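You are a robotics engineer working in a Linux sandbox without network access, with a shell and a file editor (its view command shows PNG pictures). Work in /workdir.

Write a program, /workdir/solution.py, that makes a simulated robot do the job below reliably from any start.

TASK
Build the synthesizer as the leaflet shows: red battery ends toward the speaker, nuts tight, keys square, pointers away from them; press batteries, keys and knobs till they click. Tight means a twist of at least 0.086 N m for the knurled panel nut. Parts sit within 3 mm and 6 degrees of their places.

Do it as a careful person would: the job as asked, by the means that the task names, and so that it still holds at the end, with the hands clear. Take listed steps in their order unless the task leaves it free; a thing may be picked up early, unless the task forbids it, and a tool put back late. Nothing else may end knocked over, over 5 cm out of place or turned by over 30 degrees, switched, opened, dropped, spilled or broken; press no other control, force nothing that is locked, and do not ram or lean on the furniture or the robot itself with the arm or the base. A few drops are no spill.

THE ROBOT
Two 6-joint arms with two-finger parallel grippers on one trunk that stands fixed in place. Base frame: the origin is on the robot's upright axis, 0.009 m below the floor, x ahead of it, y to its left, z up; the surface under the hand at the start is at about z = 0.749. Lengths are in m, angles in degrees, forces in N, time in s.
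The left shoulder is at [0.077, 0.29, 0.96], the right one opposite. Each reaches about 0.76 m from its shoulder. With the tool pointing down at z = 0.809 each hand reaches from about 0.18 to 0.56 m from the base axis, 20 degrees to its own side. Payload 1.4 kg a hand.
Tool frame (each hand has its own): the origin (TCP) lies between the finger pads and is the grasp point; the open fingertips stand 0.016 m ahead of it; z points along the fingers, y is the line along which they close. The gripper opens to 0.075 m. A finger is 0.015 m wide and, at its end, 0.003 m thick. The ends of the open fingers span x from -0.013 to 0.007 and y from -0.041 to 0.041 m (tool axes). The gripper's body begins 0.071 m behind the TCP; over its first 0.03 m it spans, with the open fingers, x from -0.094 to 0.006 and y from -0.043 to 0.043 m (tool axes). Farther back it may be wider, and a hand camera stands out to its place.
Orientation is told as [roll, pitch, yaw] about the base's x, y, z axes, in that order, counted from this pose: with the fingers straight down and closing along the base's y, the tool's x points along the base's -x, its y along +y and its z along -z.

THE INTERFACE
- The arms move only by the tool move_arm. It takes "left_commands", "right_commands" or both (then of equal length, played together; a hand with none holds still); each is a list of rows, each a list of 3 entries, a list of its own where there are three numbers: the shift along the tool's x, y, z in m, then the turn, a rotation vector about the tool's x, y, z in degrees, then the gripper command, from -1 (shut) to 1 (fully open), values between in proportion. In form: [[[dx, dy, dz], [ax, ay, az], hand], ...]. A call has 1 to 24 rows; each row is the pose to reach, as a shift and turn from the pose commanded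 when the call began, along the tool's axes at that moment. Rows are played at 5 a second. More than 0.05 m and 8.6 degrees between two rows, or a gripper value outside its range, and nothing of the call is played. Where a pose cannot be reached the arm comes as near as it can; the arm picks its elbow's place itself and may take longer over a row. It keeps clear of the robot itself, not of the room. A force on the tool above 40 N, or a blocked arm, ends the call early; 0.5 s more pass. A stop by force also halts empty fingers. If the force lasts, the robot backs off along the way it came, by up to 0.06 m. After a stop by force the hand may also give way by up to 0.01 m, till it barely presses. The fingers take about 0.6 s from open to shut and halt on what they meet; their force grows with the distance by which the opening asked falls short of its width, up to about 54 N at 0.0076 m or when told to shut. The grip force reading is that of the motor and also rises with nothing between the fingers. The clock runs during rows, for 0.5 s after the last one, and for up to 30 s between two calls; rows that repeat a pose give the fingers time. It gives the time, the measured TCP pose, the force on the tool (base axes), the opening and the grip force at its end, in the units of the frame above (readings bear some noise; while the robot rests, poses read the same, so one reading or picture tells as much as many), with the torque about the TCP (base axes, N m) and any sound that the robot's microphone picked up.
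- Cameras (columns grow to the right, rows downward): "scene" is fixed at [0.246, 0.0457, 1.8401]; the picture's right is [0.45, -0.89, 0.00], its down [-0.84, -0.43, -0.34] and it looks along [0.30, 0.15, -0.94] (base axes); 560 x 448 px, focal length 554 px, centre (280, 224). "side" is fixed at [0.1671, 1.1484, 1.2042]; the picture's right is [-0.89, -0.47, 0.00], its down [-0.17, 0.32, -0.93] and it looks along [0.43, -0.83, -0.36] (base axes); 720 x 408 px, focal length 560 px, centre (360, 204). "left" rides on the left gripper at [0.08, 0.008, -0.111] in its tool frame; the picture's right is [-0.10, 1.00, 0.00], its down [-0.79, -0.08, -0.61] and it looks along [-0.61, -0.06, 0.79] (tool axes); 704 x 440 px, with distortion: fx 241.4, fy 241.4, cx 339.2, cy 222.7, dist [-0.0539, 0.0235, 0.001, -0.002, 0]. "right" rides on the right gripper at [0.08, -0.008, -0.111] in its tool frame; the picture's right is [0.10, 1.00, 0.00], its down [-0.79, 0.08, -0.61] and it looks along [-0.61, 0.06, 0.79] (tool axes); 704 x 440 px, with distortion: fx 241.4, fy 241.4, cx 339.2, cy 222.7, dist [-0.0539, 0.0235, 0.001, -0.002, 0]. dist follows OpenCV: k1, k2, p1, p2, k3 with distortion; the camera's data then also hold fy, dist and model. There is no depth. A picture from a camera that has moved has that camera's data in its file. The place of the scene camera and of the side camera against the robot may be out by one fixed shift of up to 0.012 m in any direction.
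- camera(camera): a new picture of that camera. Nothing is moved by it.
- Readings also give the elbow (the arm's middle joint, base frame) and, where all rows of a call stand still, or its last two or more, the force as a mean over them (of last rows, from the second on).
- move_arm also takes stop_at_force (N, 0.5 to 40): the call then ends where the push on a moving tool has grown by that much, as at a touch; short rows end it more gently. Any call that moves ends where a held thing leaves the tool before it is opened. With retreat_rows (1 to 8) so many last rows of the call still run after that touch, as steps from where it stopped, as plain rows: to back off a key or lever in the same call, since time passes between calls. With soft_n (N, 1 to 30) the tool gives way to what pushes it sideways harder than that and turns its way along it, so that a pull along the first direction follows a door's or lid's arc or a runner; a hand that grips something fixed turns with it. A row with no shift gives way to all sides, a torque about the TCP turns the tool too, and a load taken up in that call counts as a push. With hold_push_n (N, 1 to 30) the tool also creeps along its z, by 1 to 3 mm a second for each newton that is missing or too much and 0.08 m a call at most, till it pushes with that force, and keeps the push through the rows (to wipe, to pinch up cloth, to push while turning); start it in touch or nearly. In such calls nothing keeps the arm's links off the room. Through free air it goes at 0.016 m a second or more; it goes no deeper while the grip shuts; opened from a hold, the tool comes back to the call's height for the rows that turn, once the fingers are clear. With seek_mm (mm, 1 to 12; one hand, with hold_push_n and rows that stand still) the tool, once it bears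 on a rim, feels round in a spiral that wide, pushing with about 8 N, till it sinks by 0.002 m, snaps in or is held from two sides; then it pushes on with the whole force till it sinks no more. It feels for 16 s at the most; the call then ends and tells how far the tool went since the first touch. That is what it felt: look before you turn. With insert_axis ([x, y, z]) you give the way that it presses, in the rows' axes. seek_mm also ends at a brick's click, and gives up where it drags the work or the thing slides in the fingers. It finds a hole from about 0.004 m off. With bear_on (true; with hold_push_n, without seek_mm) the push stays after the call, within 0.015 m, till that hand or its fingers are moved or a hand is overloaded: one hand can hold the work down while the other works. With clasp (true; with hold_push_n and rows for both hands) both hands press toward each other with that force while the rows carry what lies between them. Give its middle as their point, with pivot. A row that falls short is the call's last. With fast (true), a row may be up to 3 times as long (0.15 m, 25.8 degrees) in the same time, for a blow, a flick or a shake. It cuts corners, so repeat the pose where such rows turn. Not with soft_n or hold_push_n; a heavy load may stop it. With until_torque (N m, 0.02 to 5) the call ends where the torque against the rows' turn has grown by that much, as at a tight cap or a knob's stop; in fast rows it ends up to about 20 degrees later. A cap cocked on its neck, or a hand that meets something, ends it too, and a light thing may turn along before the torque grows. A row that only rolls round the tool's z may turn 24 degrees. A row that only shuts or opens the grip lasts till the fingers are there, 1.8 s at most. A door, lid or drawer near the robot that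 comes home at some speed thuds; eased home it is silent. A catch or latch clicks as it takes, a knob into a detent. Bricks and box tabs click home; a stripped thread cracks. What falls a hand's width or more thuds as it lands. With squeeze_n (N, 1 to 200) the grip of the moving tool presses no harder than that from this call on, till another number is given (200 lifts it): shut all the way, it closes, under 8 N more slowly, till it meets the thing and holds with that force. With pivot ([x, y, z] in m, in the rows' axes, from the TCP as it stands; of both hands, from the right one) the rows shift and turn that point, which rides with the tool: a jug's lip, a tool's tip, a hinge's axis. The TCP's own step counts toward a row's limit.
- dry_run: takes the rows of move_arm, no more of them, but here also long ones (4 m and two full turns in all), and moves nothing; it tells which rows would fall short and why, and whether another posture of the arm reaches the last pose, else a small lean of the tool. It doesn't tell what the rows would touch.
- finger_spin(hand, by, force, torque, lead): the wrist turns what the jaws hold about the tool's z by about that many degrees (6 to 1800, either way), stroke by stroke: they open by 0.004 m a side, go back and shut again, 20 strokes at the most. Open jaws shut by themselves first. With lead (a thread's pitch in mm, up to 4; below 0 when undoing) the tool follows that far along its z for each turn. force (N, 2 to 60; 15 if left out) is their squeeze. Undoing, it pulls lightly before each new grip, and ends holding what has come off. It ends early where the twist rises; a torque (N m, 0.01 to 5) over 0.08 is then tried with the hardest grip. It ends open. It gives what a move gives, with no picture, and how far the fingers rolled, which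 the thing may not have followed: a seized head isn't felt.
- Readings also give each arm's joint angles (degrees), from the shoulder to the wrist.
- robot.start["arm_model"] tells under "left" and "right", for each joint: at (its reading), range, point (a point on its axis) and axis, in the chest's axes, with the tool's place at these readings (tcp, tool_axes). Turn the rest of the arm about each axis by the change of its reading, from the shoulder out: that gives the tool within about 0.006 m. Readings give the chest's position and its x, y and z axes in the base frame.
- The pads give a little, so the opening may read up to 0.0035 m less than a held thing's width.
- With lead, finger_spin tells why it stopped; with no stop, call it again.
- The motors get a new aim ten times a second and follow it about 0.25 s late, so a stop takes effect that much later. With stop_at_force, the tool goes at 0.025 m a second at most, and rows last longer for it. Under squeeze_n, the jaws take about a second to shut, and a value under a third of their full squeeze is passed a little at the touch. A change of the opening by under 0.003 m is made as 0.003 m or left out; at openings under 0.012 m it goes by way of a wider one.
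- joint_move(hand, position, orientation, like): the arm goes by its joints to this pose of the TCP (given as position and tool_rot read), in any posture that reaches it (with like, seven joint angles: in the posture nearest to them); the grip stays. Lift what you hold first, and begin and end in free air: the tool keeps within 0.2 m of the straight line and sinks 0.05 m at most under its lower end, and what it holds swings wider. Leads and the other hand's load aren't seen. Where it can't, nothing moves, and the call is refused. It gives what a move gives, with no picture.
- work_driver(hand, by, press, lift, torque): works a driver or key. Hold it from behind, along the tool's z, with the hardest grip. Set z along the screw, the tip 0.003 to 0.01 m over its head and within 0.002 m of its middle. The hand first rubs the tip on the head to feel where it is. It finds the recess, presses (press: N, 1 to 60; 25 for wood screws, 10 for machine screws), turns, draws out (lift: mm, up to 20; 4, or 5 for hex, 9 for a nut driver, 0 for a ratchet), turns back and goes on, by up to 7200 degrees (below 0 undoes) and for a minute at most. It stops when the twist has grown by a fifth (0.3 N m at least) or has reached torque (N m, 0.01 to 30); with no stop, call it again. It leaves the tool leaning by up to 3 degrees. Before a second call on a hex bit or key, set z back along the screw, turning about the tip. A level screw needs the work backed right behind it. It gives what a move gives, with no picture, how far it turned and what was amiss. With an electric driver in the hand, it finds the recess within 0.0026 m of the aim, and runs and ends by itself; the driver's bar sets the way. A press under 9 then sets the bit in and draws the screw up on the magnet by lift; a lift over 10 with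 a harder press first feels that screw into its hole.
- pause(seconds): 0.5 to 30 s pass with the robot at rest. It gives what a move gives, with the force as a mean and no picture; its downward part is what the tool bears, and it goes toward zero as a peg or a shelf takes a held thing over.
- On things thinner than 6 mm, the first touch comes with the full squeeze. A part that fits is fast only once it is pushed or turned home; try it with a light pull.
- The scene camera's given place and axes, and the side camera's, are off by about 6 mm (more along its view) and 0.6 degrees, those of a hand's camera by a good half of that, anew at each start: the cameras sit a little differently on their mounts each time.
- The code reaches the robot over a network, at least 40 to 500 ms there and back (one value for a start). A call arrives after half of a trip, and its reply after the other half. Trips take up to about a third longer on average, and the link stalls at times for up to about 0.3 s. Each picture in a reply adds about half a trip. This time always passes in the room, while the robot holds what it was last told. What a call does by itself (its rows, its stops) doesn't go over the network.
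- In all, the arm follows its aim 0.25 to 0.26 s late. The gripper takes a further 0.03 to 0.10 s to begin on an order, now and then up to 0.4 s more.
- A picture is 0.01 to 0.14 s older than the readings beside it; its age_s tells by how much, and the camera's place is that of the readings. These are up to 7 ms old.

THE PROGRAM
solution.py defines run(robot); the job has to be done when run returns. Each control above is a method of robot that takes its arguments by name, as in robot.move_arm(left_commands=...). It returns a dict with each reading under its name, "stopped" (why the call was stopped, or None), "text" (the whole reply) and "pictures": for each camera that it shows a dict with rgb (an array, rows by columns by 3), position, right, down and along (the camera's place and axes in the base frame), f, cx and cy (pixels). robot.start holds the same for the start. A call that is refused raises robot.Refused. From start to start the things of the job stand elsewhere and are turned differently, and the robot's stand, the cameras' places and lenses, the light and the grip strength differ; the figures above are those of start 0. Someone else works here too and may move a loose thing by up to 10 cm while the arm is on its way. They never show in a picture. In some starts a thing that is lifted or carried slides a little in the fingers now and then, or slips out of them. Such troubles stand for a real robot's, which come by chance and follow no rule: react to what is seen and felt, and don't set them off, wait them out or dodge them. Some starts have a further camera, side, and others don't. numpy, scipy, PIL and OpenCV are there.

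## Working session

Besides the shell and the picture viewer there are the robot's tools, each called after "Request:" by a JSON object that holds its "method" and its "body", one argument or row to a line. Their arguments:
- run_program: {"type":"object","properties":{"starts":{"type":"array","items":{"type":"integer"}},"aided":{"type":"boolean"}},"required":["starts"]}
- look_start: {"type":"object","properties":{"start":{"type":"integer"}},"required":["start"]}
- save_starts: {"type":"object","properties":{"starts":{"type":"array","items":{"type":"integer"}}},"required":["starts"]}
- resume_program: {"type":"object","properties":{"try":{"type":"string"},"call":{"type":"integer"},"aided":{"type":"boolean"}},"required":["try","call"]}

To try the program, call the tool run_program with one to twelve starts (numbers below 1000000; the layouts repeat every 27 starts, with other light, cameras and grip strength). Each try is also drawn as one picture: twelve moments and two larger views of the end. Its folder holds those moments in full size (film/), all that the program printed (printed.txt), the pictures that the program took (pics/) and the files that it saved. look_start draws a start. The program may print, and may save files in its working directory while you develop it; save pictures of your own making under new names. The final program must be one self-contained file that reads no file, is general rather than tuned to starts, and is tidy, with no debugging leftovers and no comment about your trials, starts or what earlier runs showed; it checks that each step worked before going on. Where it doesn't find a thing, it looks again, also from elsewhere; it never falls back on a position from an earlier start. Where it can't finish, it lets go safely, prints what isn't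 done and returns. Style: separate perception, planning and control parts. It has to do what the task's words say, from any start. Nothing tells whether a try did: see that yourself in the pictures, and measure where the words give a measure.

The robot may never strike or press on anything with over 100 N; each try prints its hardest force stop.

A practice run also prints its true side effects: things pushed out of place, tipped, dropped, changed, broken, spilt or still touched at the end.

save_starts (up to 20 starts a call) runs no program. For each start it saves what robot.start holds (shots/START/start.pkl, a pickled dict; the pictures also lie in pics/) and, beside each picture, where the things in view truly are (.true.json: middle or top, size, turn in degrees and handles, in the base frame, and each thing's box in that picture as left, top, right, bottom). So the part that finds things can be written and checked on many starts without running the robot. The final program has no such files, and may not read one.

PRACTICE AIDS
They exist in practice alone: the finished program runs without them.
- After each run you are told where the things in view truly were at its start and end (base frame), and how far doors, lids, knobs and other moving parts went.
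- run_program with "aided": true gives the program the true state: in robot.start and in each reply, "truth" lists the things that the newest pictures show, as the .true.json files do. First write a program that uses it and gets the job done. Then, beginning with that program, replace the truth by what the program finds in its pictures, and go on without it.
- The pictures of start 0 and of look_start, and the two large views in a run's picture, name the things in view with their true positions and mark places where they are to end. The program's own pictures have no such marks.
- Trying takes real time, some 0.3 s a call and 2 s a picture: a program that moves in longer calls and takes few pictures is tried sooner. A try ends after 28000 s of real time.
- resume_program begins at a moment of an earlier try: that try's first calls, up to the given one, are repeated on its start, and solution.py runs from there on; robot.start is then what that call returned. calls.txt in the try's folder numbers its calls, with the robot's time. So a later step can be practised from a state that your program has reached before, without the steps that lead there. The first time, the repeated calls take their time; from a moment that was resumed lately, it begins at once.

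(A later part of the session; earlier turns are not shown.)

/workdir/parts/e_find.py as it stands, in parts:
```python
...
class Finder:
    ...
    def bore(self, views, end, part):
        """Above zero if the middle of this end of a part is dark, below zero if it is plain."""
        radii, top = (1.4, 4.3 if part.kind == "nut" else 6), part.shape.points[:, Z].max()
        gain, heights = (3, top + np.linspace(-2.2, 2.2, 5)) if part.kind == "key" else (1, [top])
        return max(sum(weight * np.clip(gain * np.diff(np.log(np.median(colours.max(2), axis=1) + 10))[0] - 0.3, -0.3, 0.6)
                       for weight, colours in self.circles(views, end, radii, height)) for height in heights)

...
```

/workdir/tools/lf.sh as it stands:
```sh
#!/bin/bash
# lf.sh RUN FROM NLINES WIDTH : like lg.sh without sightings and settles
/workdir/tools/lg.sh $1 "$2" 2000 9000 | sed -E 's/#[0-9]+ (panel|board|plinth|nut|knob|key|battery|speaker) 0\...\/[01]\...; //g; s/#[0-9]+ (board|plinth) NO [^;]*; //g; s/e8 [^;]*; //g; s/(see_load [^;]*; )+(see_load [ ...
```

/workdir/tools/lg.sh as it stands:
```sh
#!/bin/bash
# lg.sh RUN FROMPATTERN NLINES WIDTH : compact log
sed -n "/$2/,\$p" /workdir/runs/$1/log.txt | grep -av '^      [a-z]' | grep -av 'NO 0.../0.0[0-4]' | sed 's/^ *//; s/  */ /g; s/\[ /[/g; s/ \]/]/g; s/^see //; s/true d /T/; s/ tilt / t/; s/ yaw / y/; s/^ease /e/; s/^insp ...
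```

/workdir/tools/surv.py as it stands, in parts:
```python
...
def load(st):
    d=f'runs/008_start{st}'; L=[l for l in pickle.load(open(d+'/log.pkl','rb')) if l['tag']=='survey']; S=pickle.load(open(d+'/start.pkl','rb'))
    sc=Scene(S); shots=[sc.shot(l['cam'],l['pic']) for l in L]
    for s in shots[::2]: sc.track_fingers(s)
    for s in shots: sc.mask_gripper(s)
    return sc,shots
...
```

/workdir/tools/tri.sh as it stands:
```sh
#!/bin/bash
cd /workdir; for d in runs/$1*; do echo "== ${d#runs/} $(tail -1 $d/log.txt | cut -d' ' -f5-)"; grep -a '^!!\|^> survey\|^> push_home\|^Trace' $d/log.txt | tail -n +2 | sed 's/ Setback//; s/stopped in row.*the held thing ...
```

Request:
{"method": "run_program", "body": {
  "starts": [118,119,120,121,122,123,124,125,126,127],
  "aided": true
}}

```text
start 118: the program ran to its end; ended at 1978 s after 877 calls; force stops 0; side effects: none; picture: runs/028_start118/film.png
truly, at the start (base frame, m): synthesizer plinth middle [0.419, 0.315, 0.779], turned 7.0 degrees; speaker middle [0.458, 0.486, 0.764], turned -86.0 degrees; circuit board middle [0.568, 0.563, 0.776], turned -69.0 degrees; front panel middle [0.589, -0.067, 0.765], turned -91.0 degrees; battery middle [0.392, 0.57, 0.761], turned -28.0 degrees; battery middle [0.361, 0.628, 0.761], turned 28.0 degrees; knurled panel nut middle [0.376, -0.186, 0.76], turned -19.0 degrees; knurled panel nut middle [0.419, -0.187, 0.76], turned -175.0 degrees; key cap middle [0.512, 0.035, 0.76], turned -91.0 degrees; key cap middle [0.51, -0.015, 0.76], turned -91.0 degrees; key cap middle [0.509, -0.065, 0.76], turned -91.0 degrees; key cap middle [0.508, -0.115, 0.76], turned -91.0 degrees; key cap middle [0.507, -0.165, 0.76], turned -91.0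 degrees; red knob middle [0.366, -0.134, 0.762], turned 100.0 degrees; yellow knob middle [0.328, 0.02, 0.754], turned 10.0 degrees; green knob middle [0.224, -0.021, 0.754], turned -149.0 degrees
truly, at the end (base frame, m): synthesizer plinth middle [0.293, 0.227, 0.779], turned -91.0 degrees; speaker middle [0.292, 0.159, 0.774], turned 169.0 degrees; circuit board middle [0.293, 0.227, 0.8], turned -91.0 degrees; front panel middle [0.293, 0.227, 0.799], turned -91.0 degrees; battery middle [0.293, 0.235, 0.776], turned -91.0 degrees; battery middle [0.294, 0.297, 0.775], turned -91.0 degrees; knurled panel nut middle [0.295, 0.345, 0.807], turned -31.0 degrees; knurled panel nut middle [0.291, 0.109, 0.807], turned 149.0 degrees; key cap middle [0.281, 0.307, 0.809], turned 178.0 degrees; key cap middle [0.28, 0.267, 0.809], turned -91.0 degrees; key cap middle [0.279, 0.227, 0.809], turned -91.0 degrees; key cap middle [0.279, 0.187, 0.809], turned -91.0 degrees; key cap middle [0.278, 0.147, 0.809], turned -1.0 degrees; red knob middle [0.307, 0.287, 0.809], turned -93.0 degrees; yellow knob middle [0.307, 0.247, 0.809], turned -90.0 degrees; green knob middle [0.306, 0.207, 0.809], turned -91.0 degrees

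start 119: the program ran to its end; ended at 1149 s after 481 calls; force stops 0; side effects: none; picture: runs/028_start119/film.png
truly, at the start (base frame, m): synthesizer plinth middle [0.377, 0.167, 0.776], turned 160.0 degrees; speaker middle [0.322, 0.529, 0.753], turned 94.0 degrees; circuit board middle [0.602, 0.441, 0.767], turned -88.0 degrees; front panel middle [0.622, -0.075, 0.762], turned -85.0 degrees; battery middle [0.336, 0.421, 0.75], turned 52.0 degrees; battery middle [0.479, 0.584, 0.758], turned -68.0 degrees; knurled panel nut middle [0.479, 0.035, 0.757], turned 109.0 degrees; knurled panel nut middle [0.37, 0.043, 0.749], turned 100.0 degrees; key cap middle [0.536, 0.034, 0.757], turned -67.0 degrees; key cap middle [0.538, -0.033, 0.757], turned -85.0 degrees; key cap middle [0.542, -0.082, 0.757], turned -85.0 degrees; key cap middle [0.547, -0.132, 0.757], turned -85.0 degrees; key cap middle [0.551, -0.182, 0.757], turned -85.0 degrees; red knob middle [0.514, -0.197, 0.759], turned -4.0 degrees; yellow knob middle [0.406, -0.06, 0.759], turned -176.0 degrees; green knob middle [0.368, -0.1, 0.752], turned -80.0 degrees
truly, at the end (base frame, m): synthesizer plinth middle [0.291, -0.011, 0.776], turned -90.0 degrees; speaker middle [0.291, -0.079, 0.771], turned 118.0 degrees; circuit board middle [0.291, -0.012, 0.797], turned -90.0 degrees; front panel middle [0.291, -0.071, 0.81], turned -89.0 degrees; battery middle [0.291, -0.003, 0.772], turned -90.0 degrees; battery middle [0.291, 0.059, 0.772], turned -90.0 degrees; knurled panel nut middle [0.479, 0.035, 0.757], turned 109.0 degrees; knurled panel nut middle [0.37, 0.043, 0.749], turned 100.0 degrees; key cap middle [0.525, 0.031, 0.757], turned -70.0 degrees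; key cap middle [0.537, -0.033, 0.757], turned -85.0 degrees; key cap middle [0.542, -0.082, 0.757], turned -85.0 degrees; key cap middle [0.547, -0.132, 0.757], turned -85.0 degrees; key cap middle [0.551, -0.182, 0.757], turned -85.0 degrees; red knob middle [0.513, -0.197, 0.759], turned -4.0 degrees; yellow knob middle [0.406, -0.06, 0.759], turned -176.0 degrees; green knob middle [0.368, -0.1, 0.752], turned -80.0 degrees
Stopped: the plinth isn't to be found. Not done: front panel, nut, nut, red knob, yellow knob, green knob, blue knob, key, key, key, key, key

start 120: the program ran to its end; ended at 2536 s after 1163 calls; force stops 1, the hardest at 40 N; side effects: none; picture: runs/028_start120/film.png
truly, at the start (base frame, m): synthesizer plinth middle [0.431, 0.119, 0.782], turned -179.0 degrees; speaker middle [0.346, 0.389, 0.759], turned -86.0 degrees; circuit board middle [0.629, 0.314, 0.779], turned -104.0 degrees; front panel middle [0.529, -0.258, 0.768], turned -105.0 degrees; battery middle [0.552, 0.328, 0.764], turned -131.0 degrees; battery middle [0.406, 0.307, 0.756], turned 78.0 degrees; knurled panel nut middle [0.221, -0.246, 0.755], turned 179.0 degrees; knurled panel nut middle [0.372, -0.201, 0.763], turned 75.0 degrees; key cap middle [0.504, -0.138, 0.763], turned -68.0 degrees; key cap middle [0.465, -0.19, 0.763], turned -105.0 degrees; key cap middle [0.452, -0.238, 0.763], turned -105.0 degrees; key cap middle [0.439, -0.286, 0.763], turned -105.0 degrees; key cap middle [0.426, -0.335, 0.763], turned -105.0 degrees; red knob middle [0.392, -0.065, 0.758], turned 160.0 degrees; yellow knob middle [0.295, -0.164, 0.758], turned -99.0 degrees; green knob middle [0.417, -0.177, 0.765], turned -69.0 degrees
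truly, at the end (base frame, m): synthesizer plinth middle [0.312, 0.101, 0.782], turned -106.0 degrees; speaker middle [0.293, 0.036, 0.777], turned -70.0 degrees; circuit board middle [0.312, 0.101, 0.803], turned -106.0 degrees; front panel middle [0.312, 0.102, 0.802], turned -106.0 degrees; battery middle [0.331, 0.169, 0.778], turned -105.0 degrees; battery middle [0.314, 0.109, 0.778], turned -106.0 degrees; knurled panel nut middle [0.28, -0.012, 0.81], turned 102.0 degrees; knurled panel nut middle [0.344, 0.215, 0.81], turned 45.0 degrees; key cap middle [0.32, 0.182, 0.812], turned 164.0 degrees; key cap middle [0.309, 0.143, 0.812], turned -15.0 degrees; key cap middle [0.298, 0.105, 0.812], turned 163.0 degrees; key cap middle [0.287, 0.066, 0.812], turned 165.0 degrees; key cap middle [0.277, 0.028, 0.812], turned -107.0 degrees; red knob middle [0.34, 0.155, 0.812], turned -105.0 degrees; yellow knob middle [0.374, 0.309, 0.757], turned -152.0 degrees; green knob middle [0.319, 0.078, 0.812], turned -106.0 degrees
SKIPPED yellow knob
SKIPPED yellow knob

start 121: the program ran to its end; ended at 1994 s after 926 calls; force stops 0; side effects: none; picture: runs/028_start121/film.png
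truly, at the start (base frame, m): synthesizer plinth middle [0.46, 0.232, 0.77], turned 176.0 degrees; speaker middle [0.387, 0.418, 0.751], turned 141.0 degrees; circuit board middle [0.546, 0.56, 0.767], turned 100.0 degrees; front panel middle [0.638, -0.005, 0.757], turned -85.0 degrees; battery middle [0.32, 0.485, 0.744], turned 157.0 degrees; battery middle [0.376, 0.576, 0.752], turned -116.0 degrees; knurled panel nut middle [0.41, -0.162, 0.744], turned 36.0 degrees; knurled panel nut middle [0.399, -0.09, 0.744], turned 180.0 degrees; key cap middle [0.55, 0.088, 0.752], turned -85.0 degrees; key cap middle [0.554, 0.038, 0.752], turned -85.0 degrees; key cap middle [0.559, -0.012, 0.752], turned -85.0 degrees; key cap middle [0.563, -0.062, 0.752], turned -85.0 degrees; key cap middle [0.584, -0.094, 0.752], turned 20.0 degrees; red knob middle [0.465, -0.006, 0.753], turned 6.0 degrees; yellow knob middle [0.368, 0.06, 0.745], turned -86.0 degrees; green knob middle [0.345, -0.005, 0.745], turned 176.0 degrees
truly, at the end (base frame, m): synthesizer plinth middle [0.317, 0.234, 0.77], turned -91.0 degrees; speaker middle [0.316, 0.166, 0.765], turned 105.0 degrees; circuit board middle [0.317, 0.235, 0.791], turned -91.0 degrees; front panel middle [0.316, 0.234, 0.79], turned -91.0 degrees; battery middle [0.317, 0.242, 0.766], turned -91.0 degrees; battery middle [0.318, 0.304, 0.767], turned -91.0 degrees; knurled panel nut middle [0.314, 0.116, 0.798], turned -68.0 degrees; knurled panel nut middle [0.319, 0.352, 0.798], turned -41.0 degrees; key cap middle [0.305, 0.315, 0.802], turned 179.0 degrees; key cap middle [0.304, 0.275, 0.8], turned 179.0 degrees; key cap middle [0.303, 0.235, 0.8], turned -1.0 degrees; key cap middle [0.302, 0.195,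 0.8], turned -1.0 degrees; key cap middle [0.301, 0.155, 0.8], turned 89.0 degrees; red knob middle [0.331, 0.294, 0.801], turned -91.0 degrees; yellow knob middle [0.33, 0.254, 0.801], turned -91.0 degrees; green knob middle [0.33, 0.214, 0.801], turned -91.0 degrees

start 122: the program ran to its end; ended at 668 s after 320 calls; force stops 0; side effects: none; picture: runs/028_start122/film.png
truly, at the start (base frame, m): synthesizer plinth middle [0.36, 0.285, 0.777], turned 178.0 degrees; speaker middle [0.323, 0.684, 0.758], turned -72.0 degrees; circuit board middle [0.468, 0.601, 0.774], turned 80.0 degrees; front panel middle [0.576, -0.029, 0.764], turned -84.0 degrees; battery middle [0.297, 0.468, 0.759], turned 72.0 degrees; battery middle [0.352, 0.343, 0.751], turned -175.0 degrees; knurled panel nut middle [0.339, 0.058, 0.759], turned 142.0 degrees; knurled panel nut middle [0.284, 0.052, 0.751], turned 147.0 degrees; key cap middle [0.449, 0.103, 0.751], turned 126.0 degrees; key cap middle [0.505, 0.085, 0.759], turned 56.0 degrees; key cap middle [0.497, -0.038, 0.759], turned -84.0 degrees; key cap middle [0.502, -0.088, 0.759], turned -84.0 degrees; key cap middle [0.534, -0.142, 0.759], turned -175.0 degrees; red knob middle [0.303, -0.112, 0.752], turned 77.0 degrees; yellow knob middle [0.308, -0.025, 0.752], turned -12.0 degrees; green knob middle [0.418, -0.175, 0.76], turned 155.0 degrees
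truly, at the end (base frame, m): synthesizer plinth middle [0.362, 0.225, 0.777], turned -134.0 degrees; speaker middle [0.315, 0.176, 0.772], turned -146.0 degrees; circuit board middle [0.468, 0.601, 0.774], turned 80.0 degrees; front panel middle [0.576, -0.029, 0.764], turned -84.0 degrees; battery middle [0.411, 0.275, 0.773], turned -134.0 degrees; battery middle [0.368, 0.231, 0.774], turned -135.0 degrees; knurled panel nut middle [0.339, 0.058, 0.759], turned 142.0 degrees; knurled panel nut middle [0.284, 0.052, 0.751], turned 147.0 degrees; key cap middle [0.449, 0.103, 0.751], turned 126.0 degrees; key cap middle [0.505, 0.085, 0.759], turned 56.0 degrees; key cap middle [0.497, -0.038, 0.759], turned -84.0 degrees; key cap middle [0.502, -0.088, 0.759], turned -84.0 degrees; key cap middle [0.534, -0.142, 0.759], turned -175.0 degrees; red knob middle [0.303, -0.112, 0.752], turned 77.0 degrees; yellow knob middle [0.308, -0.025, 0.752], turned -12.0 degrees; green knob middle [0.418, -0.175, 0.76], turned 155.0 degrees
Stopped: the speaker can't be brought home. Not done: speaker, circuit board, front panel, nut, nut, red knob, yellow knob, green knob, blue knob, key, key, key, key, key

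start 123: the program ran to its end; ended at 2925 s after 1156 calls; force stops 1, the hardest at 56 N; side effects: none; picture: runs/028_start123/film.png
truly, at the start (base frame, m): synthesizer plinth middle [0.336, 0.211, 0.768], turned 156.0 degrees; speaker middle [0.403, 0.404, 0.753], turned -21.0 degrees; circuit board middle [0.566, 0.529, 0.765], turned 88.0 degrees; front panel middle [0.569, -0.122, 0.755], turned -92.0 degrees; battery middle [0.336, 0.378, 0.742], turned 68.0 degrees; battery middle [0.491, 0.537, 0.75], turned -63.0 degrees; knurled panel nut middle [0.416, -0.099, 0.75], turned -119.0 degrees; knurled panel nut middle [0.4, -0.046, 0.75], turned -171.0 degrees; key cap middle [0.492, -0.019, 0.75], turned -92.0 degrees; key cap middle [0.49, -0.069, 0.75], turned -92.0 degrees; key cap middle [0.489, -0.119, 0.75], turned -92.0 degrees; key cap middle [0.506, -0.169, 0.75], turned -107.0 degrees; key cap middle [0.485, -0.219, 0.75], turned -92.0 degrees; red knob middle [0.403, -0.001, 0.751], turned -172.0 degrees; yellow knob middle [0.267, -0.152, 0.743], turned 148.0 degrees; green knob middle [0.321, 0.011, 0.744], turned 93.0 degrees
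truly, at the end (base frame, m): synthesizer plinth middle [0.287, 0.189, 0.768], turned -91.0 degrees; speaker middle [0.286, 0.121, 0.763], turned -36.0 degrees; circuit board middle [0.287, 0.189, 0.789], turned -91.0 degrees; front panel middle [0.287, 0.19, 0.788], turned -91.0 degrees; battery middle [0.287, 0.197, 0.764], turned -91.0 degrees; battery middle [0.288, 0.259, 0.765], turned -91.0 degrees; knurled panel nut middle [0.289, 0.307, 0.796], turned 66.0 degrees; knurled panel nut middle [0.285, 0.071, 0.796], turned -178.0 degrees; key cap middle [0.274, 0.269, 0.798], turned -90.0 degrees; key cap middle [0.274, 0.229, 0.798], turned -91.0 degrees; key cap middle [0.273, 0.189, 0.798], turned -90.0 degrees; key cap middle [0.272, 0.149, 0.798], turned -1.0 degrees; key cap middle [0.272, 0.109, 0.798], turned -1.0 degrees; red knob middle [0.301, 0.249, 0.799], turned -90.0 degrees; yellow knob middle [0.3, 0.209, 0.799], turned -89.0 degrees; green knob middle [0.398, 0.296, 0.743], turned -24.0 degrees
SKIPPED green knob
SKIPPED green knob

start 124: the program ran to its end; ended at 2891 s after 1100 calls; force stops 0; side effects: none; picture: runs/028_start124/film.png
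truly, at the start (base frame, m): synthesizer plinth middle [0.379, 0.202, 0.775], turned -14.0 degrees; speaker middle [0.358, 0.422, 0.76], turned -128.0 degrees; circuit board middle [0.513, 0.56, 0.771], turned -84.0 degrees; front panel middle [0.619, -0.133, 0.761], turned -87.0 degrees; battery middle [0.357, 0.552, 0.757], turned 106.0 degrees; battery middle [0.318, 0.351, 0.749], turned 124.0 degrees; knurled panel nut middle [0.385, -0.271, 0.748], turned 158.0 degrees; knurled panel nut middle [0.375, -0.146, 0.748], turned -129.0 degrees; key cap middle [0.462, 0.003, 0.748], turned -130.0 degrees; key cap middle [0.553, -0.082, 0.756], turned 111.0 degrees; key cap middle [0.539, -0.138, 0.756], turned -87.0 degrees; key cap middle [0.542, -0.188, 0.756], turned -87.0 degrees; key cap middle [0.561, -0.264, 0.756], turned 114.0 degrees; red knob middle [0.42, -0.128, 0.758], turned -139.0 degrees; yellow knob middle [0.486, -0.284, 0.75], turned 48.0 degrees; green knob middle [0.51, -0.092, 0.758], turned 83.0 degrees
truly, at the end (base frame, m): synthesizer plinth middle [0.303, 0.001, 0.775], turned -95.0 degrees; speaker middle [0.298, -0.067, 0.77], turned -129.0 degrees; circuit board middle [0.303, 0.002, 0.796], turned -95.0 degrees; front panel middle [0.303, 0.001, 0.795], turned -95.0 degrees; battery middle [0.309, 0.071, 0.771], turned -95.0 degrees; battery middle [0.304, 0.009, 0.771], turned -95.0 degrees; knurled panel nut middle [0.293, -0.117, 0.803], turned 143.0 degrees; knurled panel nut middle [0.313, 0.119, 0.803], turned 161.0 degrees; key cap middle [0.296, 0.082, 0.805], turned 176.0 degrees; key cap middle [0.293, 0.043, 0.805], turned 85.0 degrees; key cap middle [0.29, 0.003, 0.806], turned -5.0 degrees; key cap middle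 [0.286, -0.037, 0.805], turned -4.0 degrees; key cap middle [0.283, -0.077, 0.805], turned 176.0 degrees; red knob middle [0.321, 0.06, 0.805], turned -94.0 degrees; yellow knob middle [0.318, 0.02, 0.805], turned -94.0 degrees; green knob middle [0.315, -0.019, 0.805], turned -93.0 degrees

start 125: the program ran to its end; ended at 2254 s after 978 calls; force stops 0; side effects: none; picture: runs/028_start125/film.png
truly, at the start (base frame, m): synthesizer plinth middle [0.517, 0.168, 0.778], turned -3.0 degrees; speaker middle [0.497, 0.412, 0.76], turned 127.0 degrees; circuit board middle [0.664, 0.511, 0.776], turned -90.0 degrees; front panel middle [0.64, -0.06, 0.765], turned -97.0 degrees; battery middle [0.467, 0.568, 0.756], turned -28.0 degrees; battery middle [0.439, 0.545, 0.752], turned -106.0 degrees; knurled panel nut middle [0.393, -0.035, 0.752], turned -143.0 degrees; knurled panel nut middle [0.453, -0.113, 0.76], turned 177.0 degrees; key cap middle [0.595, 0.058, 0.76], turned -140.0 degrees; key cap middle [0.571, 0.01, 0.76], turned -165.0 degrees; key cap middle [0.56, -0.05, 0.76], turned -97.0 degrees; key cap middle [0.554, -0.1, 0.76], turned -97.0 degrees; key cap middle [0.548, -0.15, 0.76], turned -97.0 degrees; red knob middle [0.483, -0.183, 0.754], turned 13.0 degrees; yellow knob middle [0.516, 0.017, 0.761], turned 28.0 degrees; green knob middle [0.349, 0.03, 0.753], turned 33.0 degrees
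truly, at the end (base frame, m): synthesizer plinth middle [0.411, 0.274, 0.778], turned -76.0 degrees; circuit board middle [0.411, 0.275, 0.8], turned -76.0 degrees; front panel middle [0.41, 0.275, 0.799], turned -76.0 degrees; battery middle [0.409, 0.282, 0.774], turned -76.0 degrees; knurled panel nut middle [0.382, 0.389, 0.807], turned -155.0 degrees; knurled panel nut middle [0.44, 0.16, 0.807], turned 88.0 degrees; key cap middle [0.377, 0.349, 0.809], turned -165.0 degrees; key cap middle [0.387, 0.31, 0.809], turned -76.0 degrees; key cap middle [0.397, 0.271, 0.809], turned -76.0 degrees; key cap middle [0.407, 0.232, 0.809], turned -76.0 degrees; key cap middle [0.417, 0.194, 0.809], turned -77.0 degrees; red knob middle [0.409, 0.336, 0.809], turned -74.0 degrees; yellow knob middle [0.418, 0.297, 0.809], turned -75.0 degrees; green knob middle [0.428, 0.258, 0.809], turned -77.0 degrees; blue knob middle [0.438, 0.219, 0.809], turned -75.0 degrees; parts board middle [0.624, 0.556, 0.755], turned -90.0 degrees

start 126: the program ran to its end; ended at 2289 s after 923 calls; force stops 0; side effects: none; picture: runs/028_start126/film.png
truly, at the start (base frame, m): synthesizer plinth middle [0.373, 0.179, 0.765], turned 158.0 degrees; speaker middle [0.375, 0.576, 0.75], turned -20.0 degrees; circuit board middle [0.589, 0.493, 0.757], turned 95.0 degrees; front panel middle [0.559, -0.079, 0.751], turned -92.0 degrees; battery middle [0.486, 0.534, 0.747], turned -166.0 degrees; battery middle [0.304, 0.496, 0.739], turned 151.0 degrees; knurled panel nut middle [0.344, -0.061, 0.746], turned 9.0 degrees; knurled panel nut middle [0.208, -0.02, 0.738], turned 149.0 degrees; key cap middle [0.495, 0.034, 0.746], turned -172.0 degrees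; key cap middle [0.481, -0.026, 0.746], turned -92.0 degrees; key cap middle [0.479, -0.076, 0.746], turned -92.0 degrees; key cap middle [0.477, -0.126, 0.746], turned -92.0 degrees; key cap middle [0.481, -0.158, 0.746], turned -170.0 degrees; red knob middle [0.427, 0.034, 0.748], turned -128.0 degrees; yellow knob middle [0.33, -0.113, 0.748], turned 68.0 degrees; green knob middle [0.392, -0.19, 0.748], turned -77.0 degrees
truly, at the end (base frame, m): synthesizer plinth middle [0.281, 0.232, 0.765], turned -90.0 degrees; speaker middle [0.282, 0.164, 0.76], turned -7.0 degrees; circuit board middle [0.281, 0.232, 0.786], turned -90.0 degrees; front panel middle [0.281, 0.232, 0.785], turned -90.0 degrees; battery middle [0.282, 0.302, 0.761], turned -90.0 degrees; battery middle [0.281, 0.24, 0.761], turned -90.0 degrees; knurled panel nut middle [0.281, 0.114, 0.793], turned -64.0 degrees; knurled panel nut middle [0.282, 0.35, 0.793], turned -8.0 degrees; key cap middle [0.268, 0.312, 0.795], turned -90.0 degrees; key cap middle [0.267, 0.272, 0.795], turned 0.0 degrees; key cap middle [0.267, 0.232, 0.795], turned -90.0 degrees; key cap middle [0.267, 0.192, 0.795], turned -180.0 degrees; key cap middle [0.267, 0.152, 0.795], turned -90.0 degrees; red knob middle [0.295, 0.292, 0.795], turned -90.0 degrees; yellow knob middle [0.294, 0.252, 0.795], turned -91.0 degrees; green knob middle [0.294, 0.212, 0.795], turned -90.0 degrees

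start 127: the program ran to its end; ended at 2344 s after 842 calls; force stops 1, the hardest at 40 N; side effects: none; picture: runs/028_start127/film.png
truly, at the start (base frame, m): synthesizer plinth middle [0.405, 0.155, 0.765], turned -5.0 degrees; speaker middle [0.476, 0.36, 0.75], turned 164.0 degrees; circuit board middle [0.656, 0.427, 0.762], turned -98.0 degrees; front panel middle [0.573, -0.121, 0.751], turned -102.0 degrees; battery middle [0.511, 0.551, 0.747], turned 8.0 degrees; battery middle [0.392, 0.394, 0.739], turned -41.0 degrees; knurled panel nut middle [0.341, -0.13, 0.746], turned -92.0 degrees; knurled panel nut middle [0.451, -0.019, 0.746], turned 68.0 degrees; key cap middle [0.516, -0.007, 0.746], turned -102.0 degrees; key cap middle [0.505, -0.055, 0.746], turned -102.0 degrees; key cap middle [0.495, -0.104, 0.746], turned -102.0 degrees; key cap middle [0.484, -0.153, 0.746], turned -102.0 degrees; key cap middle [0.55, 0.029, 0.742], turned 142.0 degrees; red knob middle [0.477, 0.013, 0.748], turned -124.0 degrees; yellow knob middle [0.465, -0.209, 0.748], turned -101.0 degrees; green knob middle [0.382, -0.108, 0.748], turned 49.0 degrees
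truly, at the end (base frame, m): synthesizer plinth middle [0.308, 0.131, 0.765], turned -105.0 degrees; speaker middle [0.291, 0.066, 0.76], turned 79.0 degrees; circuit board middle [0.308, 0.131, 0.786], turned -106.0 degrees; front panel middle [0.308, 0.132, 0.785], turned -106.0 degrees; battery middle [0.327, 0.199, 0.761], turned -105.0 degrees; battery middle [0.31, 0.139, 0.761], turned -106.0 degrees; knurled panel nut middle [0.276, 0.018, 0.793], turned -141.0 degrees; knurled panel nut middle [0.339, 0.245, 0.793], turned -40.0 degrees; key cap middle [0.305, 0.173, 0.795], turned 164.0 degrees; key cap middle [0.294, 0.135, 0.795], turned -15.0 degrees; key cap middle [0.283, 0.096, 0.795], turned -17.0 degrees; key cap middle [0.273, 0.058, 0.795], turned -106.0 degrees; key cap middle [0.316, 0.212, 0.795], turned 165.0 degrees; red knob middle [0.336, 0.185, 0.795], turned -106.0 degrees; yellow knob middle [0.326, 0.147, 0.795], turned -105.0 degrees; green knob middle [0.315, 0.108, 0.795], turned -106.0 degrees
```

```bash
cd /workdir; rm -rf runs/0*/pics; tools/tri.sh 028; grep -a VERDICT runs/028*/log.txt | cut -c6-
```

```text
== 028_start118 calls 877 time 1977.8
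lay DROP #261;push_home key #684;
== 028_start119 calls 481 time 1148.5
pick the front panel isn't where it was #259;fit Displaced the plinth isn't where it was #319;survey #331;survey #379;survey #428;inspect Lost the plinth isn't to be found #477;
== 028_start120 calls 1163 time 2536.4
survey #519;install Lost the yellow knob can't be brought home #771;SKIPPED yellow knob;install Lost the yellow knob can't be brought home #1162;SKIPPED yellow knob;
== 028_start121 calls 926 time 1994.1
fit DROP #115;push_home battery #127;pick the yellow knob isn't well between the fingers #583;push_home key #696;push_home key #850;push_home key #910;
== 028_start122 calls 320 time 668.4
push_home battery #102;pick the speaker isn't where it was #148;pick the speaker isn't where it was #164;pick the speaker isn't where it was #174;pick the speaker isn't well between the fingers #197;pick the speaker isn't where it was #207;pick the speaker isn't well between the fingers #224;survey #232;install Lost the speaker can't be brought home #317;
== 028_start123 calls 1156 time 2924.5
pick DROP #746;install Lost the green knob can't be brought home #749;SKIPPED green knob;install Lost the green knob can't be brought home #1155;SKIPPED green knob;
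== 028_start124 calls 1100 time 2891.3
push_home key #781;fit Displaced the plinth isn't where it was #912;survey #924;pick the key isn't where it was #983;survey #991;
== 028_start125 calls 978 time 2254.3
pick the yellow knob isn't where it was #626;
== 028_start126 calls 923 time 2289.2

== 028_start127 calls 842 time 2343.7
push_home key #825;
028_start118/log.txt:VERDICT K-2/12 K+1/12 K+0/12 k-1/12 k+0/12 k+0/12 k+0/12 k+0/12 n+0/10 n+0/10
028_start120/log.txt:VERDICT K+1/12 K+0/12 k+0/12 k+1/12 k-1/12 k+1/12 k-1/12 n+0/10 n+0/10
028_start121/log.txt:VERDICT K+0/12 K+0/12 K+0/12 k+0/14 k+0/12 k+0/12 k+0/12 k+0/12 n+0/10 n+0/10
028_start123/log.txt:VERDICT 
028_start124/log.txt:VERDICT K+1/12 K+1/12 K+2/12 k+1/12 k+0/12 k+0/12 k+1/12 k+1/12 n+0/10 n+0/10
028_start125/log.txt:VERDICT K+2/12 K+1/12 K-1/12 k+1/12 k+0/12 k+0/12 k+0/12 k-1/12 n+0/10 n+0/10
028_start126/log.txt:VERDICT K+0/12 K-1/12 K+0/12 k+0/12 k+0/12 k+0/12 k+0/12 k+0/12 n+0/10 n+0/10
028_start127/log.txt:VERDICT K+0/12 K+1/12 K+0/12 k+1/12 k+0/12 k+1/12 k-1/12 k+0/12 n+0/10 n+0/10
```

```bash
cd /workdir && tools/lf.sh 028_start120 'install yellow' 24 330; echo; tools/lf.sh 028_start123 'install green' 22 330
```

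```text
> inspect yellow knob #618; sight yellow knob 0 0.72@306,-162,t91; in table [306.4 -161.8 9.2] [-107.5 83.3 -97.3][T[11.4 2.2 2.7] y-8.5 t86]; 
> pick yellow knob Move(8.1 right w18 t70 x-11 relay to [280. -84. 760.] 120) #625; grip 16.6 ; 
> lay yellow knob Move(8.1 right w18 t70 x-11 relay to [280. -84. 760.] 120) #632; L True [0.7 0. 0.2 0. 0. -1.]; e5 [0.5 1. 1.7] ; 
> inspect yellow knob #638; sight yellow knob 0 0.75@286,-92,t180 0.73@286,-91,t180; in table [285.7 -91.6 8.1] [7.4 -0.2 -179.8][T[10.7 2.4 2.6] y-5.6 t180]; 
> pick yellow knob Move(12.3 left w15 t180 x0 relay to [388. 300. 760.] -30) #645; grip 16.6 ; 
> lay yellow knob Move(12.3 left w15 t180 x0 relay to [388. 300. 760.] -30) #654; L True [-0.5 0. -2.4 0.2 1.6 -3.5]; e5 [1. -0.1 1.2] ; 
> inspect yellow knob #659; sight yellow knob 0 0.71@389,299,t180; in table [388.8 299.2 8.2] [25.1 -0. -179.8]; 
> pick yellow knob Move(12.2 left w15 t180 x0 relay to [388. 300. 760.] 0) #665; grip 15.8 ; 
> lay yellow knob Move(12.2 left w15 t180 x0 relay to [388. 300. 760.] 0) #672; L True [-0.9 0.1 1. -0. 0.6 -0.9]; e5 [0.7 -0.6 0.9] ; 
> inspect yellow knob #677; sight yellow knob 0 0.69@389,299,t180; in table [388.6 298.5 8.3] [9.2 0.2 -179.7][T[11.6 2.5 2.9] y28.2 t180]; 
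> pick yellow knob Move(12.2 left w15 t180 x-0 relay to [388. 300. 760.] 0) #683; grip 15.8 ; 
> lay yellow knob Move(12.2 left w15 t180 x-0 relay to [388. 300. 760.] 0) #690; L True [0.6 0.1 1.3 0. 1. -1.7]; e5 [0. -0.3 0.9] ; 
> inspect yellow knob #695; sight yellow knob 0 0.67@387,299,t180; in table [386.5 299.2 8.2] [-6.2 -0.1 -179.7][T[11.5 3.2 2.8] y10.8 t180]; 
> pick yellow knob Move(12.2 left w15 t180 x0 relay to [388. 300. 760.] 0) #701; # 707 the force on the tool passed its limit at 40 N (the readings []; grip 15.8 ; 
> lay yellow knob Move(12.2 left w15 t180 x0 relay to [388. 300. 760.] 0) #709; L True [1.2 0.1 1. 0.6 1.2 -3.1]; e5 [-0.4 -0.2 0.7] ; 
> inspect yellow knob #716; sight yellow knob 0 0.69@386,299,t180; in table [385.9 298.6 8.3] [14.5 0.1 -179.7]; 
> pick yellow knob Move(12.2 left w15 t180 x-0 relay to [388. 300. 760.] 0) #722; grip 16.6 ; 
> lay yellow knob Move(12.2 left w15 t180 x-0 relay to [388. 300. 760.] 0) #729; L True [-0.6 0.2 -0.2 0.1 1.5 -0.9]; e5 [-0.1 -0.3 0.7] ; 
> inspect yellow knob #734; sight yellow knob 0 0.71@388,299,t180; in table [387.5 299. 8.3] [12.8 -0. -179.7][T[11.5 3. 2.9] y35.8 t180]; 
> pick yellow knob Move(12.2 left w15 t180 x0 relay to [388. 300. 760.] 0) #740; grip 15.5 ; 
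> lay yellow knob Move(12.2 left w15 t180 x0 relay to [388. 300. 760.] 0) #747; L True [0.9 0.2 0.8 0.5 1.6 1.2]; e5 [1.7 -0.3 0.8] ; 
> inspect yellow knob #752; sight yellow knob 0 0.67@388,299,t180; in table [387.7 298.7 8.3] [9.8 -0.1 -179.9]; 
> pick yellow knob Move(12.2 left w15 t180 x0 relay to [388. 300. 760.] 0) #758; grip 15.8 ; 


> inspect green knob #594; sight green knob 0 0.74@321,15,t90; in table [321.1 14.8 9.2] [-88. 87.1 -89.7][T[0.1 3.8 4.7] y179.0 t90]; 
> pick green knob Move(5.7 left w18 t60 x-10 relay to [280. 0. 747.] -120) #601; grip 16.8 ; 
> lay green knob Move(5.7 left w18 t60 x-10 relay to [280. 0. 747.] -120) #612; L True [0.7 -0.2 1. -0.1 -0.4 1.5]; e5 [1.6 -1.1 1.4] ; 
> inspect green knob #618; sight green knob 0 0.76@282,1,t180 -0.10@340,219,t90; in table [282. 0.6 8.3] [1.2 0.1 179.9][T[1. 4.6 4.8] y-6.8 t180]; 
> pick green knob Move(12.2 left w15 t180 x-0 relay to [400. 300. 748.] -30) #624; grip 16.5 ; 
> lay green knob Move(12.2 left w15 t180 x-0 relay to [400. 300. 748.] -30) #631; L True [-0.3 0.1 0.4 0.1 0. -3.]; e5 [0.4 -0.1 1.4] ; 
> inspect green knob #636; sight green knob 0 0.73@401,299,t180; in table [400.8 298.6 8.1] [-9.4 -0.1 -179.9]; 
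> pick green knob Move(12.2 left w15 t180 x0 relay to [400. 300. 748.] -30) #642; # 649 the force on the tool passed its limit at 56 N (the readings []; grip 15.7 ; 
> lay green knob Move(12.2 left w15 t180 x0 relay to [400. 300. 748.] -30) #651; L True [0.5 0.2 0.4 0.7 0.4 -3.1]; e5 [-0.2 -0.5 1.] ; 
> inspect green knob #658; sight green knob 0 0.73@399,299,t180; in table [399. 298.8 7.9] [2.5 0. 179.9][T[1. 4.8 4.8] y56.5 t180]; 
> pick green knob Move(12.2 left w15 t180 x-0 relay to [400. 300. 748.] -60) #664; grip 16.5 ; 
> lay green knob Move(12.2 left w15 t180 x-0 relay to [400. 300. 748.] -60) #671; L True [-0.7 0. 0.1 0.1 0.5 0.]; e5 [1.5 -0.6 0.9] ; 
> inspect green knob #676; sight green knob 0 0.78@401,298,t180; in table [401.4 298.4 8.1] [4.6 -0.1 179.9][T[1.4 4.4 5.1] y116.6 t180]; 
> pick green knob Move(12.2 left w15 t180 x0 relay to [400. 300. 748.] -60) #682; grip 16.5 ; 
> lay green knob Move(12.2 left w15 t180 x0 relay to [400. 300. 748.] -60) #689; L True [-0.3 0.1 0.4 0.3 0.1 1.8]; e5 [0. -0.8 0.5] ; 
> inspect green knob #694; sight green knob 0 0.77@399,300,t180; in table [399.2 299.5 8.1] [-2. -0.3 180.][T[1.2 4.5 5.1] y170.0 t180]; 
> pick green knob Move(12.2 left w15 t180 x0 relay to [400. 300. 748.] -60) #700; grip 15.7 ; 
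> lay green knob Move(12.2 left w15 t180 x0 relay to [400. 300. 748.] -60) #708; L True [-0.1 0.1 0.2 0.4 0.7 2.1]; e5 [-0.8 -0.1 0.7] ; 
> inspect green knob #713; sight green knob 0 0.78@398,300,t180; in table [398.2 299.6 8.1] [-3.7 -0.1 180.]; 
> pick green knob Move(12.2 left w15 t180 x0 relay to [400. 300. 748.] -30) #719; grip 16.8 ; 
> lay green knob Move(12.2 left w15 t180 x0 relay to [400. 300. 748.] -30) #727; L True [-0. 0.3 -0.5 0.7 0.5 2.5]; e5 [0.8 0.3 0.9] ; 
```

```bash
cd /workdir && cat tools/bore.py tools/zoom.py; grep -a "inspect  .* knob\|inspect  key" runs/02[678]*/log.txt | grep -a "tilt \(8\|9\|18\)[0-9]" | cut -c6-170 | grep -av "028_start12[03].*tilt 180"
```

```text
# collects lying or upturned knobs and keys with their three views -> /tmp/bore.pkl
exec(open('/workdir/tools/st.py').read().split("if __name__")[0])
import re,glob
out=[]
for d in sorted(glob.glob('/workdir/runs/*/states.pkl')):
    run=d.split('/')[-2]; txt=open(d.replace('states.pkl','log.txt'),errors='ignore').read()
    cases=[]
    for blk in re.finditer(r'^> inspect ([a-z ]*(?:knob|key)) .*?^> \w+ .*?#(\d+)',txt,re.S|re.M):
        m=re.search(r'sight [a-z ]+ 0 (0\.\d\d)@(-?\d+),(-?\d+),t(\d+)',blk.group(0))
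        if m and int(m.group(4))>60 and float(m.group(1))>0.45: cases.append((blk.group(1).strip(),int(blk.group(2)),float(m.group(2)),float(m.group(3))))
    if not cases: continue
    r=Run(run)
    for name,n,x,y in cases[:5]:
        try:
            ns=[k for k in r.S if k<=n][-3:]; r.at([k for k in r.S if k>n][0]); sc=r.sc; S=[r.shot(k) for k in ns]
            part=min([b for b in sc.parts if b.name==name],key=lambda b:norm(b.pose[:2,3]-[x,y]))
            Lk=Lookout(None,sc,Planner(sc)); V=Lk.views(S); near=part.pose[:3,3]; par=part.parent; part.parent=None
            Lk.finder.oriented=lambda part,views,place: place
            F=sorted(Lk.finder.sightings(part,V,1,near,0 if near[2]-sc.table.pose[2,3]<40 else 51),key=lambda s:-s.score)[0]; part.parent=par
            out.append((run,n,name,F.place,V,chips(sc,V,part.shape,F.place,size=110,mm=16,without=part,dots=0)))
        except Exception as e: print(run,n,e)
pickle.dump([(a,b,c,d,[(v.picture.__dict__,v.camera) for v in V],ch) for a,b,c,d,V,ch in out],open('/tmp/bore.pkl','wb'))
mont([o[-1] for o in out],'/tmp/a.png',5,1,[str(i) for i in range(len(out))])
print(len(out))
exec(open('/workdir/tools/st.py').read().split("if __name__")[0])
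ims=[];L=[]
for a in sys.argv[1:]:
    if 'start' in a: r=Run(a); continue
    sh=r.at(int(a)); r.sc.recall(sh); ims.append(draw(r.sc,sh,3)[270:720,810:1260]); L.append(a)
mont(ims,'/tmp/a.png',4,1,L)
026_start107/log.txt:   inspect  yellow knob in table [386.2 -39.2   9.1] [ 84.8 -25.9 -88.8][true d [-0.8  0.8  3. ] yaw 0.8 tilt 86]
026_start44/log.txt:   inspect  red knob in table [ 488.2 -183.5    9.6] [12.7 15.3 90.3][true d [ 5.2 -0.5  6.8] yaw -0.3 tilt 90]
026_start53/log.txt:   inspect  yellow knob in table [385.4 -39.9   9.2] [ 84.7 -24.9 -89.1][true d [-1.6  0.1  2.7] yaw 0.7 tilt 86]
026_start53/log.txt:   inspect  yellow knob in table [384.4  -8.2   9. ] [-118.6   17.6   89.5][true d [-2.6  0.8  2.5] yaw 1.4 tilt 88]
026_start71/log.txt:   inspect  red knob in table [ 486.  -186.4    9.3] [-167.6   19.3   89.3][true d [ 3.  -3.4  5.5] yaw 179.4 tilt 90]
026_start71/log.txt:   inspect  red knob in table [316.2 -21.6   7.8] [   1.2   -0.1 -179.6][true d [ 3.2 -2.6  5. ] yaw 103.2 tilt 180]
026_start71/log.txt:   inspect  red knob in table [337.6 239.7   9. ] [-14.1  68.7 -87.8][true d [ 4.6 -1.3  5.1] yaw -8.1 tilt 86]
026_start75/log.txt:   inspect  red knob in table [345.8 -98.8   9.4] [-112.    63.6   86.3][true d [ 7.8 -3.8  5.8] yaw 5.0 tilt 86]
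026_start75/log.txt:   inspect  red knob in table [347.4 -98.7   9.4] [-111.9   68.4   87. ][true d [ 8.4 -4.7  5.9] yaw 5.1 tilt 86]
026_start75/log.txt:   inspect  red knob in table [348.7 -99.2   9.7] [-110.6   57.7   88.3][true d [ 9.7 -5.2  6.2] yaw 6.4 tilt 86]
026_start75/log.txt:   inspect  red knob in table [347.9 -99.2   9.7] [-110.2   55.5   88.5][true d [ 8.9 -5.2  6.2] yaw 6.8 tilt 86]
026_start80/log.txt:   inspect  yellow knob in table [385.9 -39.7   9.3] [ 84.9 -24.7 -88.9][true d [-1.1  0.3  4.2] yaw 0.9 tilt 86]
026_start80/log.txt:   inspect  key in table [ 432.  -179.9   14.3] [ -13.6   -0.1 -179.8][true d [0.  0.1 4.3] yaw -0.6 tilt 180]
026_start80/log.txt:   inspect  key in table [ 448.7 -130.6   17.1] [-26.1  89.7  64.5][true d [-0.3 -0.6  4.2] yaw 153.9 tilt 90]
026_start80/log.txt:   inspect  key in table [ 448.9 -133.7   14.3] [ 58.3   0.2 180. ][true d [-0.1  0.3  4.4] yaw 90.3 tilt 180]
026_start80/log.txt:   inspect  key in table [ 449.  -131.    17.2] [-54.9  89.6  36.1][true d [-1.  -0.   4.3] yaw 125.1 tilt 90]
026_start80/log.txt:   inspect  key in table [ 446.1 -132.5   14.3] [  59.7    0.2 -180. ][true d [-0.9  0.5  4.5] yaw 89.7 tilt 180]
026_start80/log.txt:   inspect  key in table [ 448.9 -132.2   17.3] [-54.4  89.7  36.3][true d [-1.1 -0.2  4.4] yaw 125.6 tilt 90]
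026_start80/log.txt:   inspect  key in table [ 451.1 -130.6   14.2] [  59.7    0.1 -180. ][true d [0.1 0.4 4.3] yaw 90.7 tilt 180]
026_start80/log.txt:   inspect  key in table [ 449.  -130.8   17.3] [-42.6  89.9  48.2][true d [-1.   0.2  4.4] yaw 138.4 tilt 90]
026_start80/log.txt:   inspect  key in table [ 447.2 -135.9   14.3] [  61.1    0.2 -179.9][true d [-0.8  1.1  4.5] yaw 90.1 tilt 180]
026_start80/log.txt:   inspect  key in table [ 446.8 -132.5   17.1] [-74.1  89.7  18. ][true d [-1.2 -0.5  4.3] yaw 107.9 tilt 90]
026_start80/log.txt:   inspect  key in table [ 449.1 -129.7   17.2] [-41.7  89.8  48.3][true d [-0.9 -0.7  4.3] yaw 138.3 tilt 90]
026_start80/log.txt:   inspect  key in table [ 448.9 -130.7   17.1] [-66.1  89.8  25.2][true d [-1.1  0.3  4.3] yaw 114.9 tilt 90]
026_start82/log.txt:   inspect  red knob in table [493.7  45.5   9.2] [174.5  34.8  89.8][true d [-9.3 -3.5  6.8] yaw -0.5 tilt 90]
026_start90/log.txt:   inspect  key in table [ 547.7 -330.6    9. ] [159.9  89.9 -91.5][true d [ 8.7 -1.6  0.4] yaw 178.9 tilt 90]
026_start98/log.txt:   inspect  red knob in table [ 487.7 -185.8    9.4] [11.3 60.9 89.3][true d [ 4.7 -2.8  5.6] yaw -1.7 tilt 90]
027_start108/log.txt:   inspect  key in table [565.7  47.7   9. ] [-63.1  89.9 176.7][true d [ 0.7 -4.3  2.5] yaw 86.9 tilt 90]
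027_start108/log.txt:   inspect  key in table [565.6  46.1   8.7] [-160.5   89.9   82.5][true d [ 0.6 -5.9  2.3] yaw -10.5 tilt 90]
027_start108/log.txt:   inspect  key in table [565.9  44.    8.8] [-90.1  89.9 151.3][true d [ 0.9 -8.   2.3] yaw 59.9 tilt 90]
027_start108/log.txt:   inspect  key in table [565.8  44.    8.8] [ -23.8   89.7 -143.8][true d [ 0.8 -8.   2.3] yaw 126.2 tilt 90]
027_start108/log.txt:   inspect  key in table [565.8  43.8   8.9] [-106.8   89.9  135.4][true d [ 0.8 -8.2  2.4] yaw 43.2 tilt 90]
027_start108/log.txt:   inspect  key in table [566.1  44.2   8.8] [   3.1   89.8 -117.2][true d [ 1.1 -7.8  2.3] yaw 153.1 tilt 90]
027_start109/log.txt:   inspect  red knob in table [491.9  43.1   9.3] [175.2  32.   89.8][true d [-11.1  -5.9   5.8] yaw 0.2 tilt 90]
027_start116/log.txt:   inspect  key in table [268.8 -34.3   8.9] [ 90.   89.8 -29. ][true d [ 8.8 -0.3  1.7] yaw -120.0 tilt 90]
027_start116/log.txt:   inspect  key in table [268.6 -33.9   9. ] [ 177.5   90.  -122.6][true d [8.6 0.1 1.9] yaw -32.5 tilt 90]
027_start117/log.txt:   inspect  key in table [ 549.3 -328.8    9. ] [96.4 89.8 25.9][true d [10.3  0.2  2.2] yaw 115.4 tilt 90]
027_start117/log.txt:   inspect  key in table [328.2 -53.4   6. ] [ -0.5   0.  179.7][true d [11.2  1.6  2.3] yaw -0.5 tilt 180]
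027_start117/log.txt:   inspect  key in table [327.5 -54.9   8.9] [96.1 89.9  5.6][true d [10.5  1.1  2.2] yaw 67.1 tilt 90]
027_start117/log.txt:   inspect  key in table [328.2 -39.4   9. ] [115.3  89.7  22.3][true d [11.2  0.6  2.2] yaw 84.3 tilt 90]
027_start117/log.txt:   inspect  key in table [326.3 -41.7   8.8] [94.5 89.7  6.2][true d [10.3  1.3  2. ] yaw 67.5 tilt 90]
027_start117/log.txt:   inspect  key in table [326.6 -40.8   9. ] [-117.5   89.9  151.2][true d [10.6  1.2  2.3] yaw -145.5 tilt 90]
027_start117/log.txt:   inspect  key in table [326.3 -40.3   8.9] [82.2 89.5 -7.1][true d [10.3  0.7  2.2] yaw 54.2 tilt 90]
027_start117/log.txt:   inspect  key in table [326.5 -40.2   8.9] [119.   89.9  27.4][true d [10.5  0.8  2.2] yaw 90.0 tilt 90]
027_start117/log.txt:   inspect  key in table [326.4 -42.    8.9] [117.   89.8  24.6][true d [10.4  1.   2.2] yaw 86.0 tilt 90]
027_start117/log.txt:   inspect  key in table [326.6 -39.7   8.9] [89.7 89.8  2.9][true d [10.6  1.3  2.2] yaw 65.7 tilt 90]
027_start117/log.txt:   inspect  key in table [350.2 -46.4   6. ] [ 19.   -0.1 179.7][true d [11.2  1.6  2.3] yaw 180.0 tilt 180]
027_start117/log.txt:   inspect  key in table [327.9 -53.3   8.9] [ -80.4   90.  -170.8][true d [10.9  0.7  2.2] yaw -79.4 tilt 90]
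027_start117/log.txt:   inspect  key in table [327.1 -40.7   8.9] [86.4 89.8 -4.4][true d [11.1  0.3  2.2] yaw 87.4 tilt 90]
028_start120/log.txt:   inspect  red knob in table [504.4 -58.3   9.3] [15.1 64.7 90.1][true d [12.4  1.7  2.8] yaw 1.1 tilt 90]
028_start120/log.txt:   inspect  yellow knob in table [ 306.4 -161.8    9.2] [-107.5   83.3  -97.3][true d [11.4  2.2  2.7] yaw -8.5 tilt 86]
028_start123/log.txt:   inspect  green knob in table [321.1  14.8   9.2] [-88.   87.1 -89.7][true d [0.1 3.8 4.7] yaw 179.0 tilt 90]
028_start124/log.txt:   inspect  key in table [ 547.4 -284.     6.6] [31.4 -0.1  0.1][true d [-7.6  2.   0.3] yaw -128.6 tilt 90]
028_start124/log.txt:   inspect  key in table [278.9 -67.3  60.4] [-79.7   1.2   0.9][true d [-10.1   4.7   0. ] yaw -148.7 tilt 90]
028_start124/log.txt:   inspect  key in table [271.9 -91.3  63.9] [ -0.3  89.8 -97.3][true d [-11.1   1.7   3.5] yaw -53.3 tilt 90]
028_start125/log.txt:   inspect  red knob in table [ 486.4 -183.9    9.9] [13.7  4.7 90.4][true d [ 3.4 -0.9  5.4] yaw 0.7 tilt 90]
```

```bash
cd /workdir && sed -i 's/cases\[:5\]/cases[:3]/' tools/bore.py && python tools/bore.py && python - <<'E'
import pickle
for i,o in enumerate(pickle.load(open('/tmp/bore.pkl','rb'))): print(i,o[0][:3]+o[0][9:],o[1],o[2],end='; ')
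E
```

```text
35
0 026107 570 yellow knob; 1 02644 579 red knob; 2 02653 626 yellow knob; 3 02653 636 yellow knob; 4 02671 551 red knob; 5 02671 574 red knob; 6 02671 595 red knob; 7 02675 645 red knob; 8 02675 676 red knob; 9 02675 700 red knob; 10 02680 572 yellow knob; 11 02680 752 key; 12 02680 772 key; 13 02682 545 red knob; 14 02690 725 blue knob; 15 02690 971 key; 16 02698 596 red knob; 17 027108 1396 key; 18 027108 1412 key; 19 027108 1420 key; 20 027109 662 red knob; 21 027111 799 blue knob; 22 027111 826 blue knob; 23 027116 788 key; 24 027116 807 key; 25 027117 771 blue knob; 26 027117 788 blue knob; 27 027117 1024 key; 28 028120 625 yellow knob; 29 028120 645 yellow knob; 30 028120 665 yellow knob; 31 028123 601 green knob; 32 028123 624 green knob; 33 028123 642 green knob; 34 028125 572 red knob; 
```

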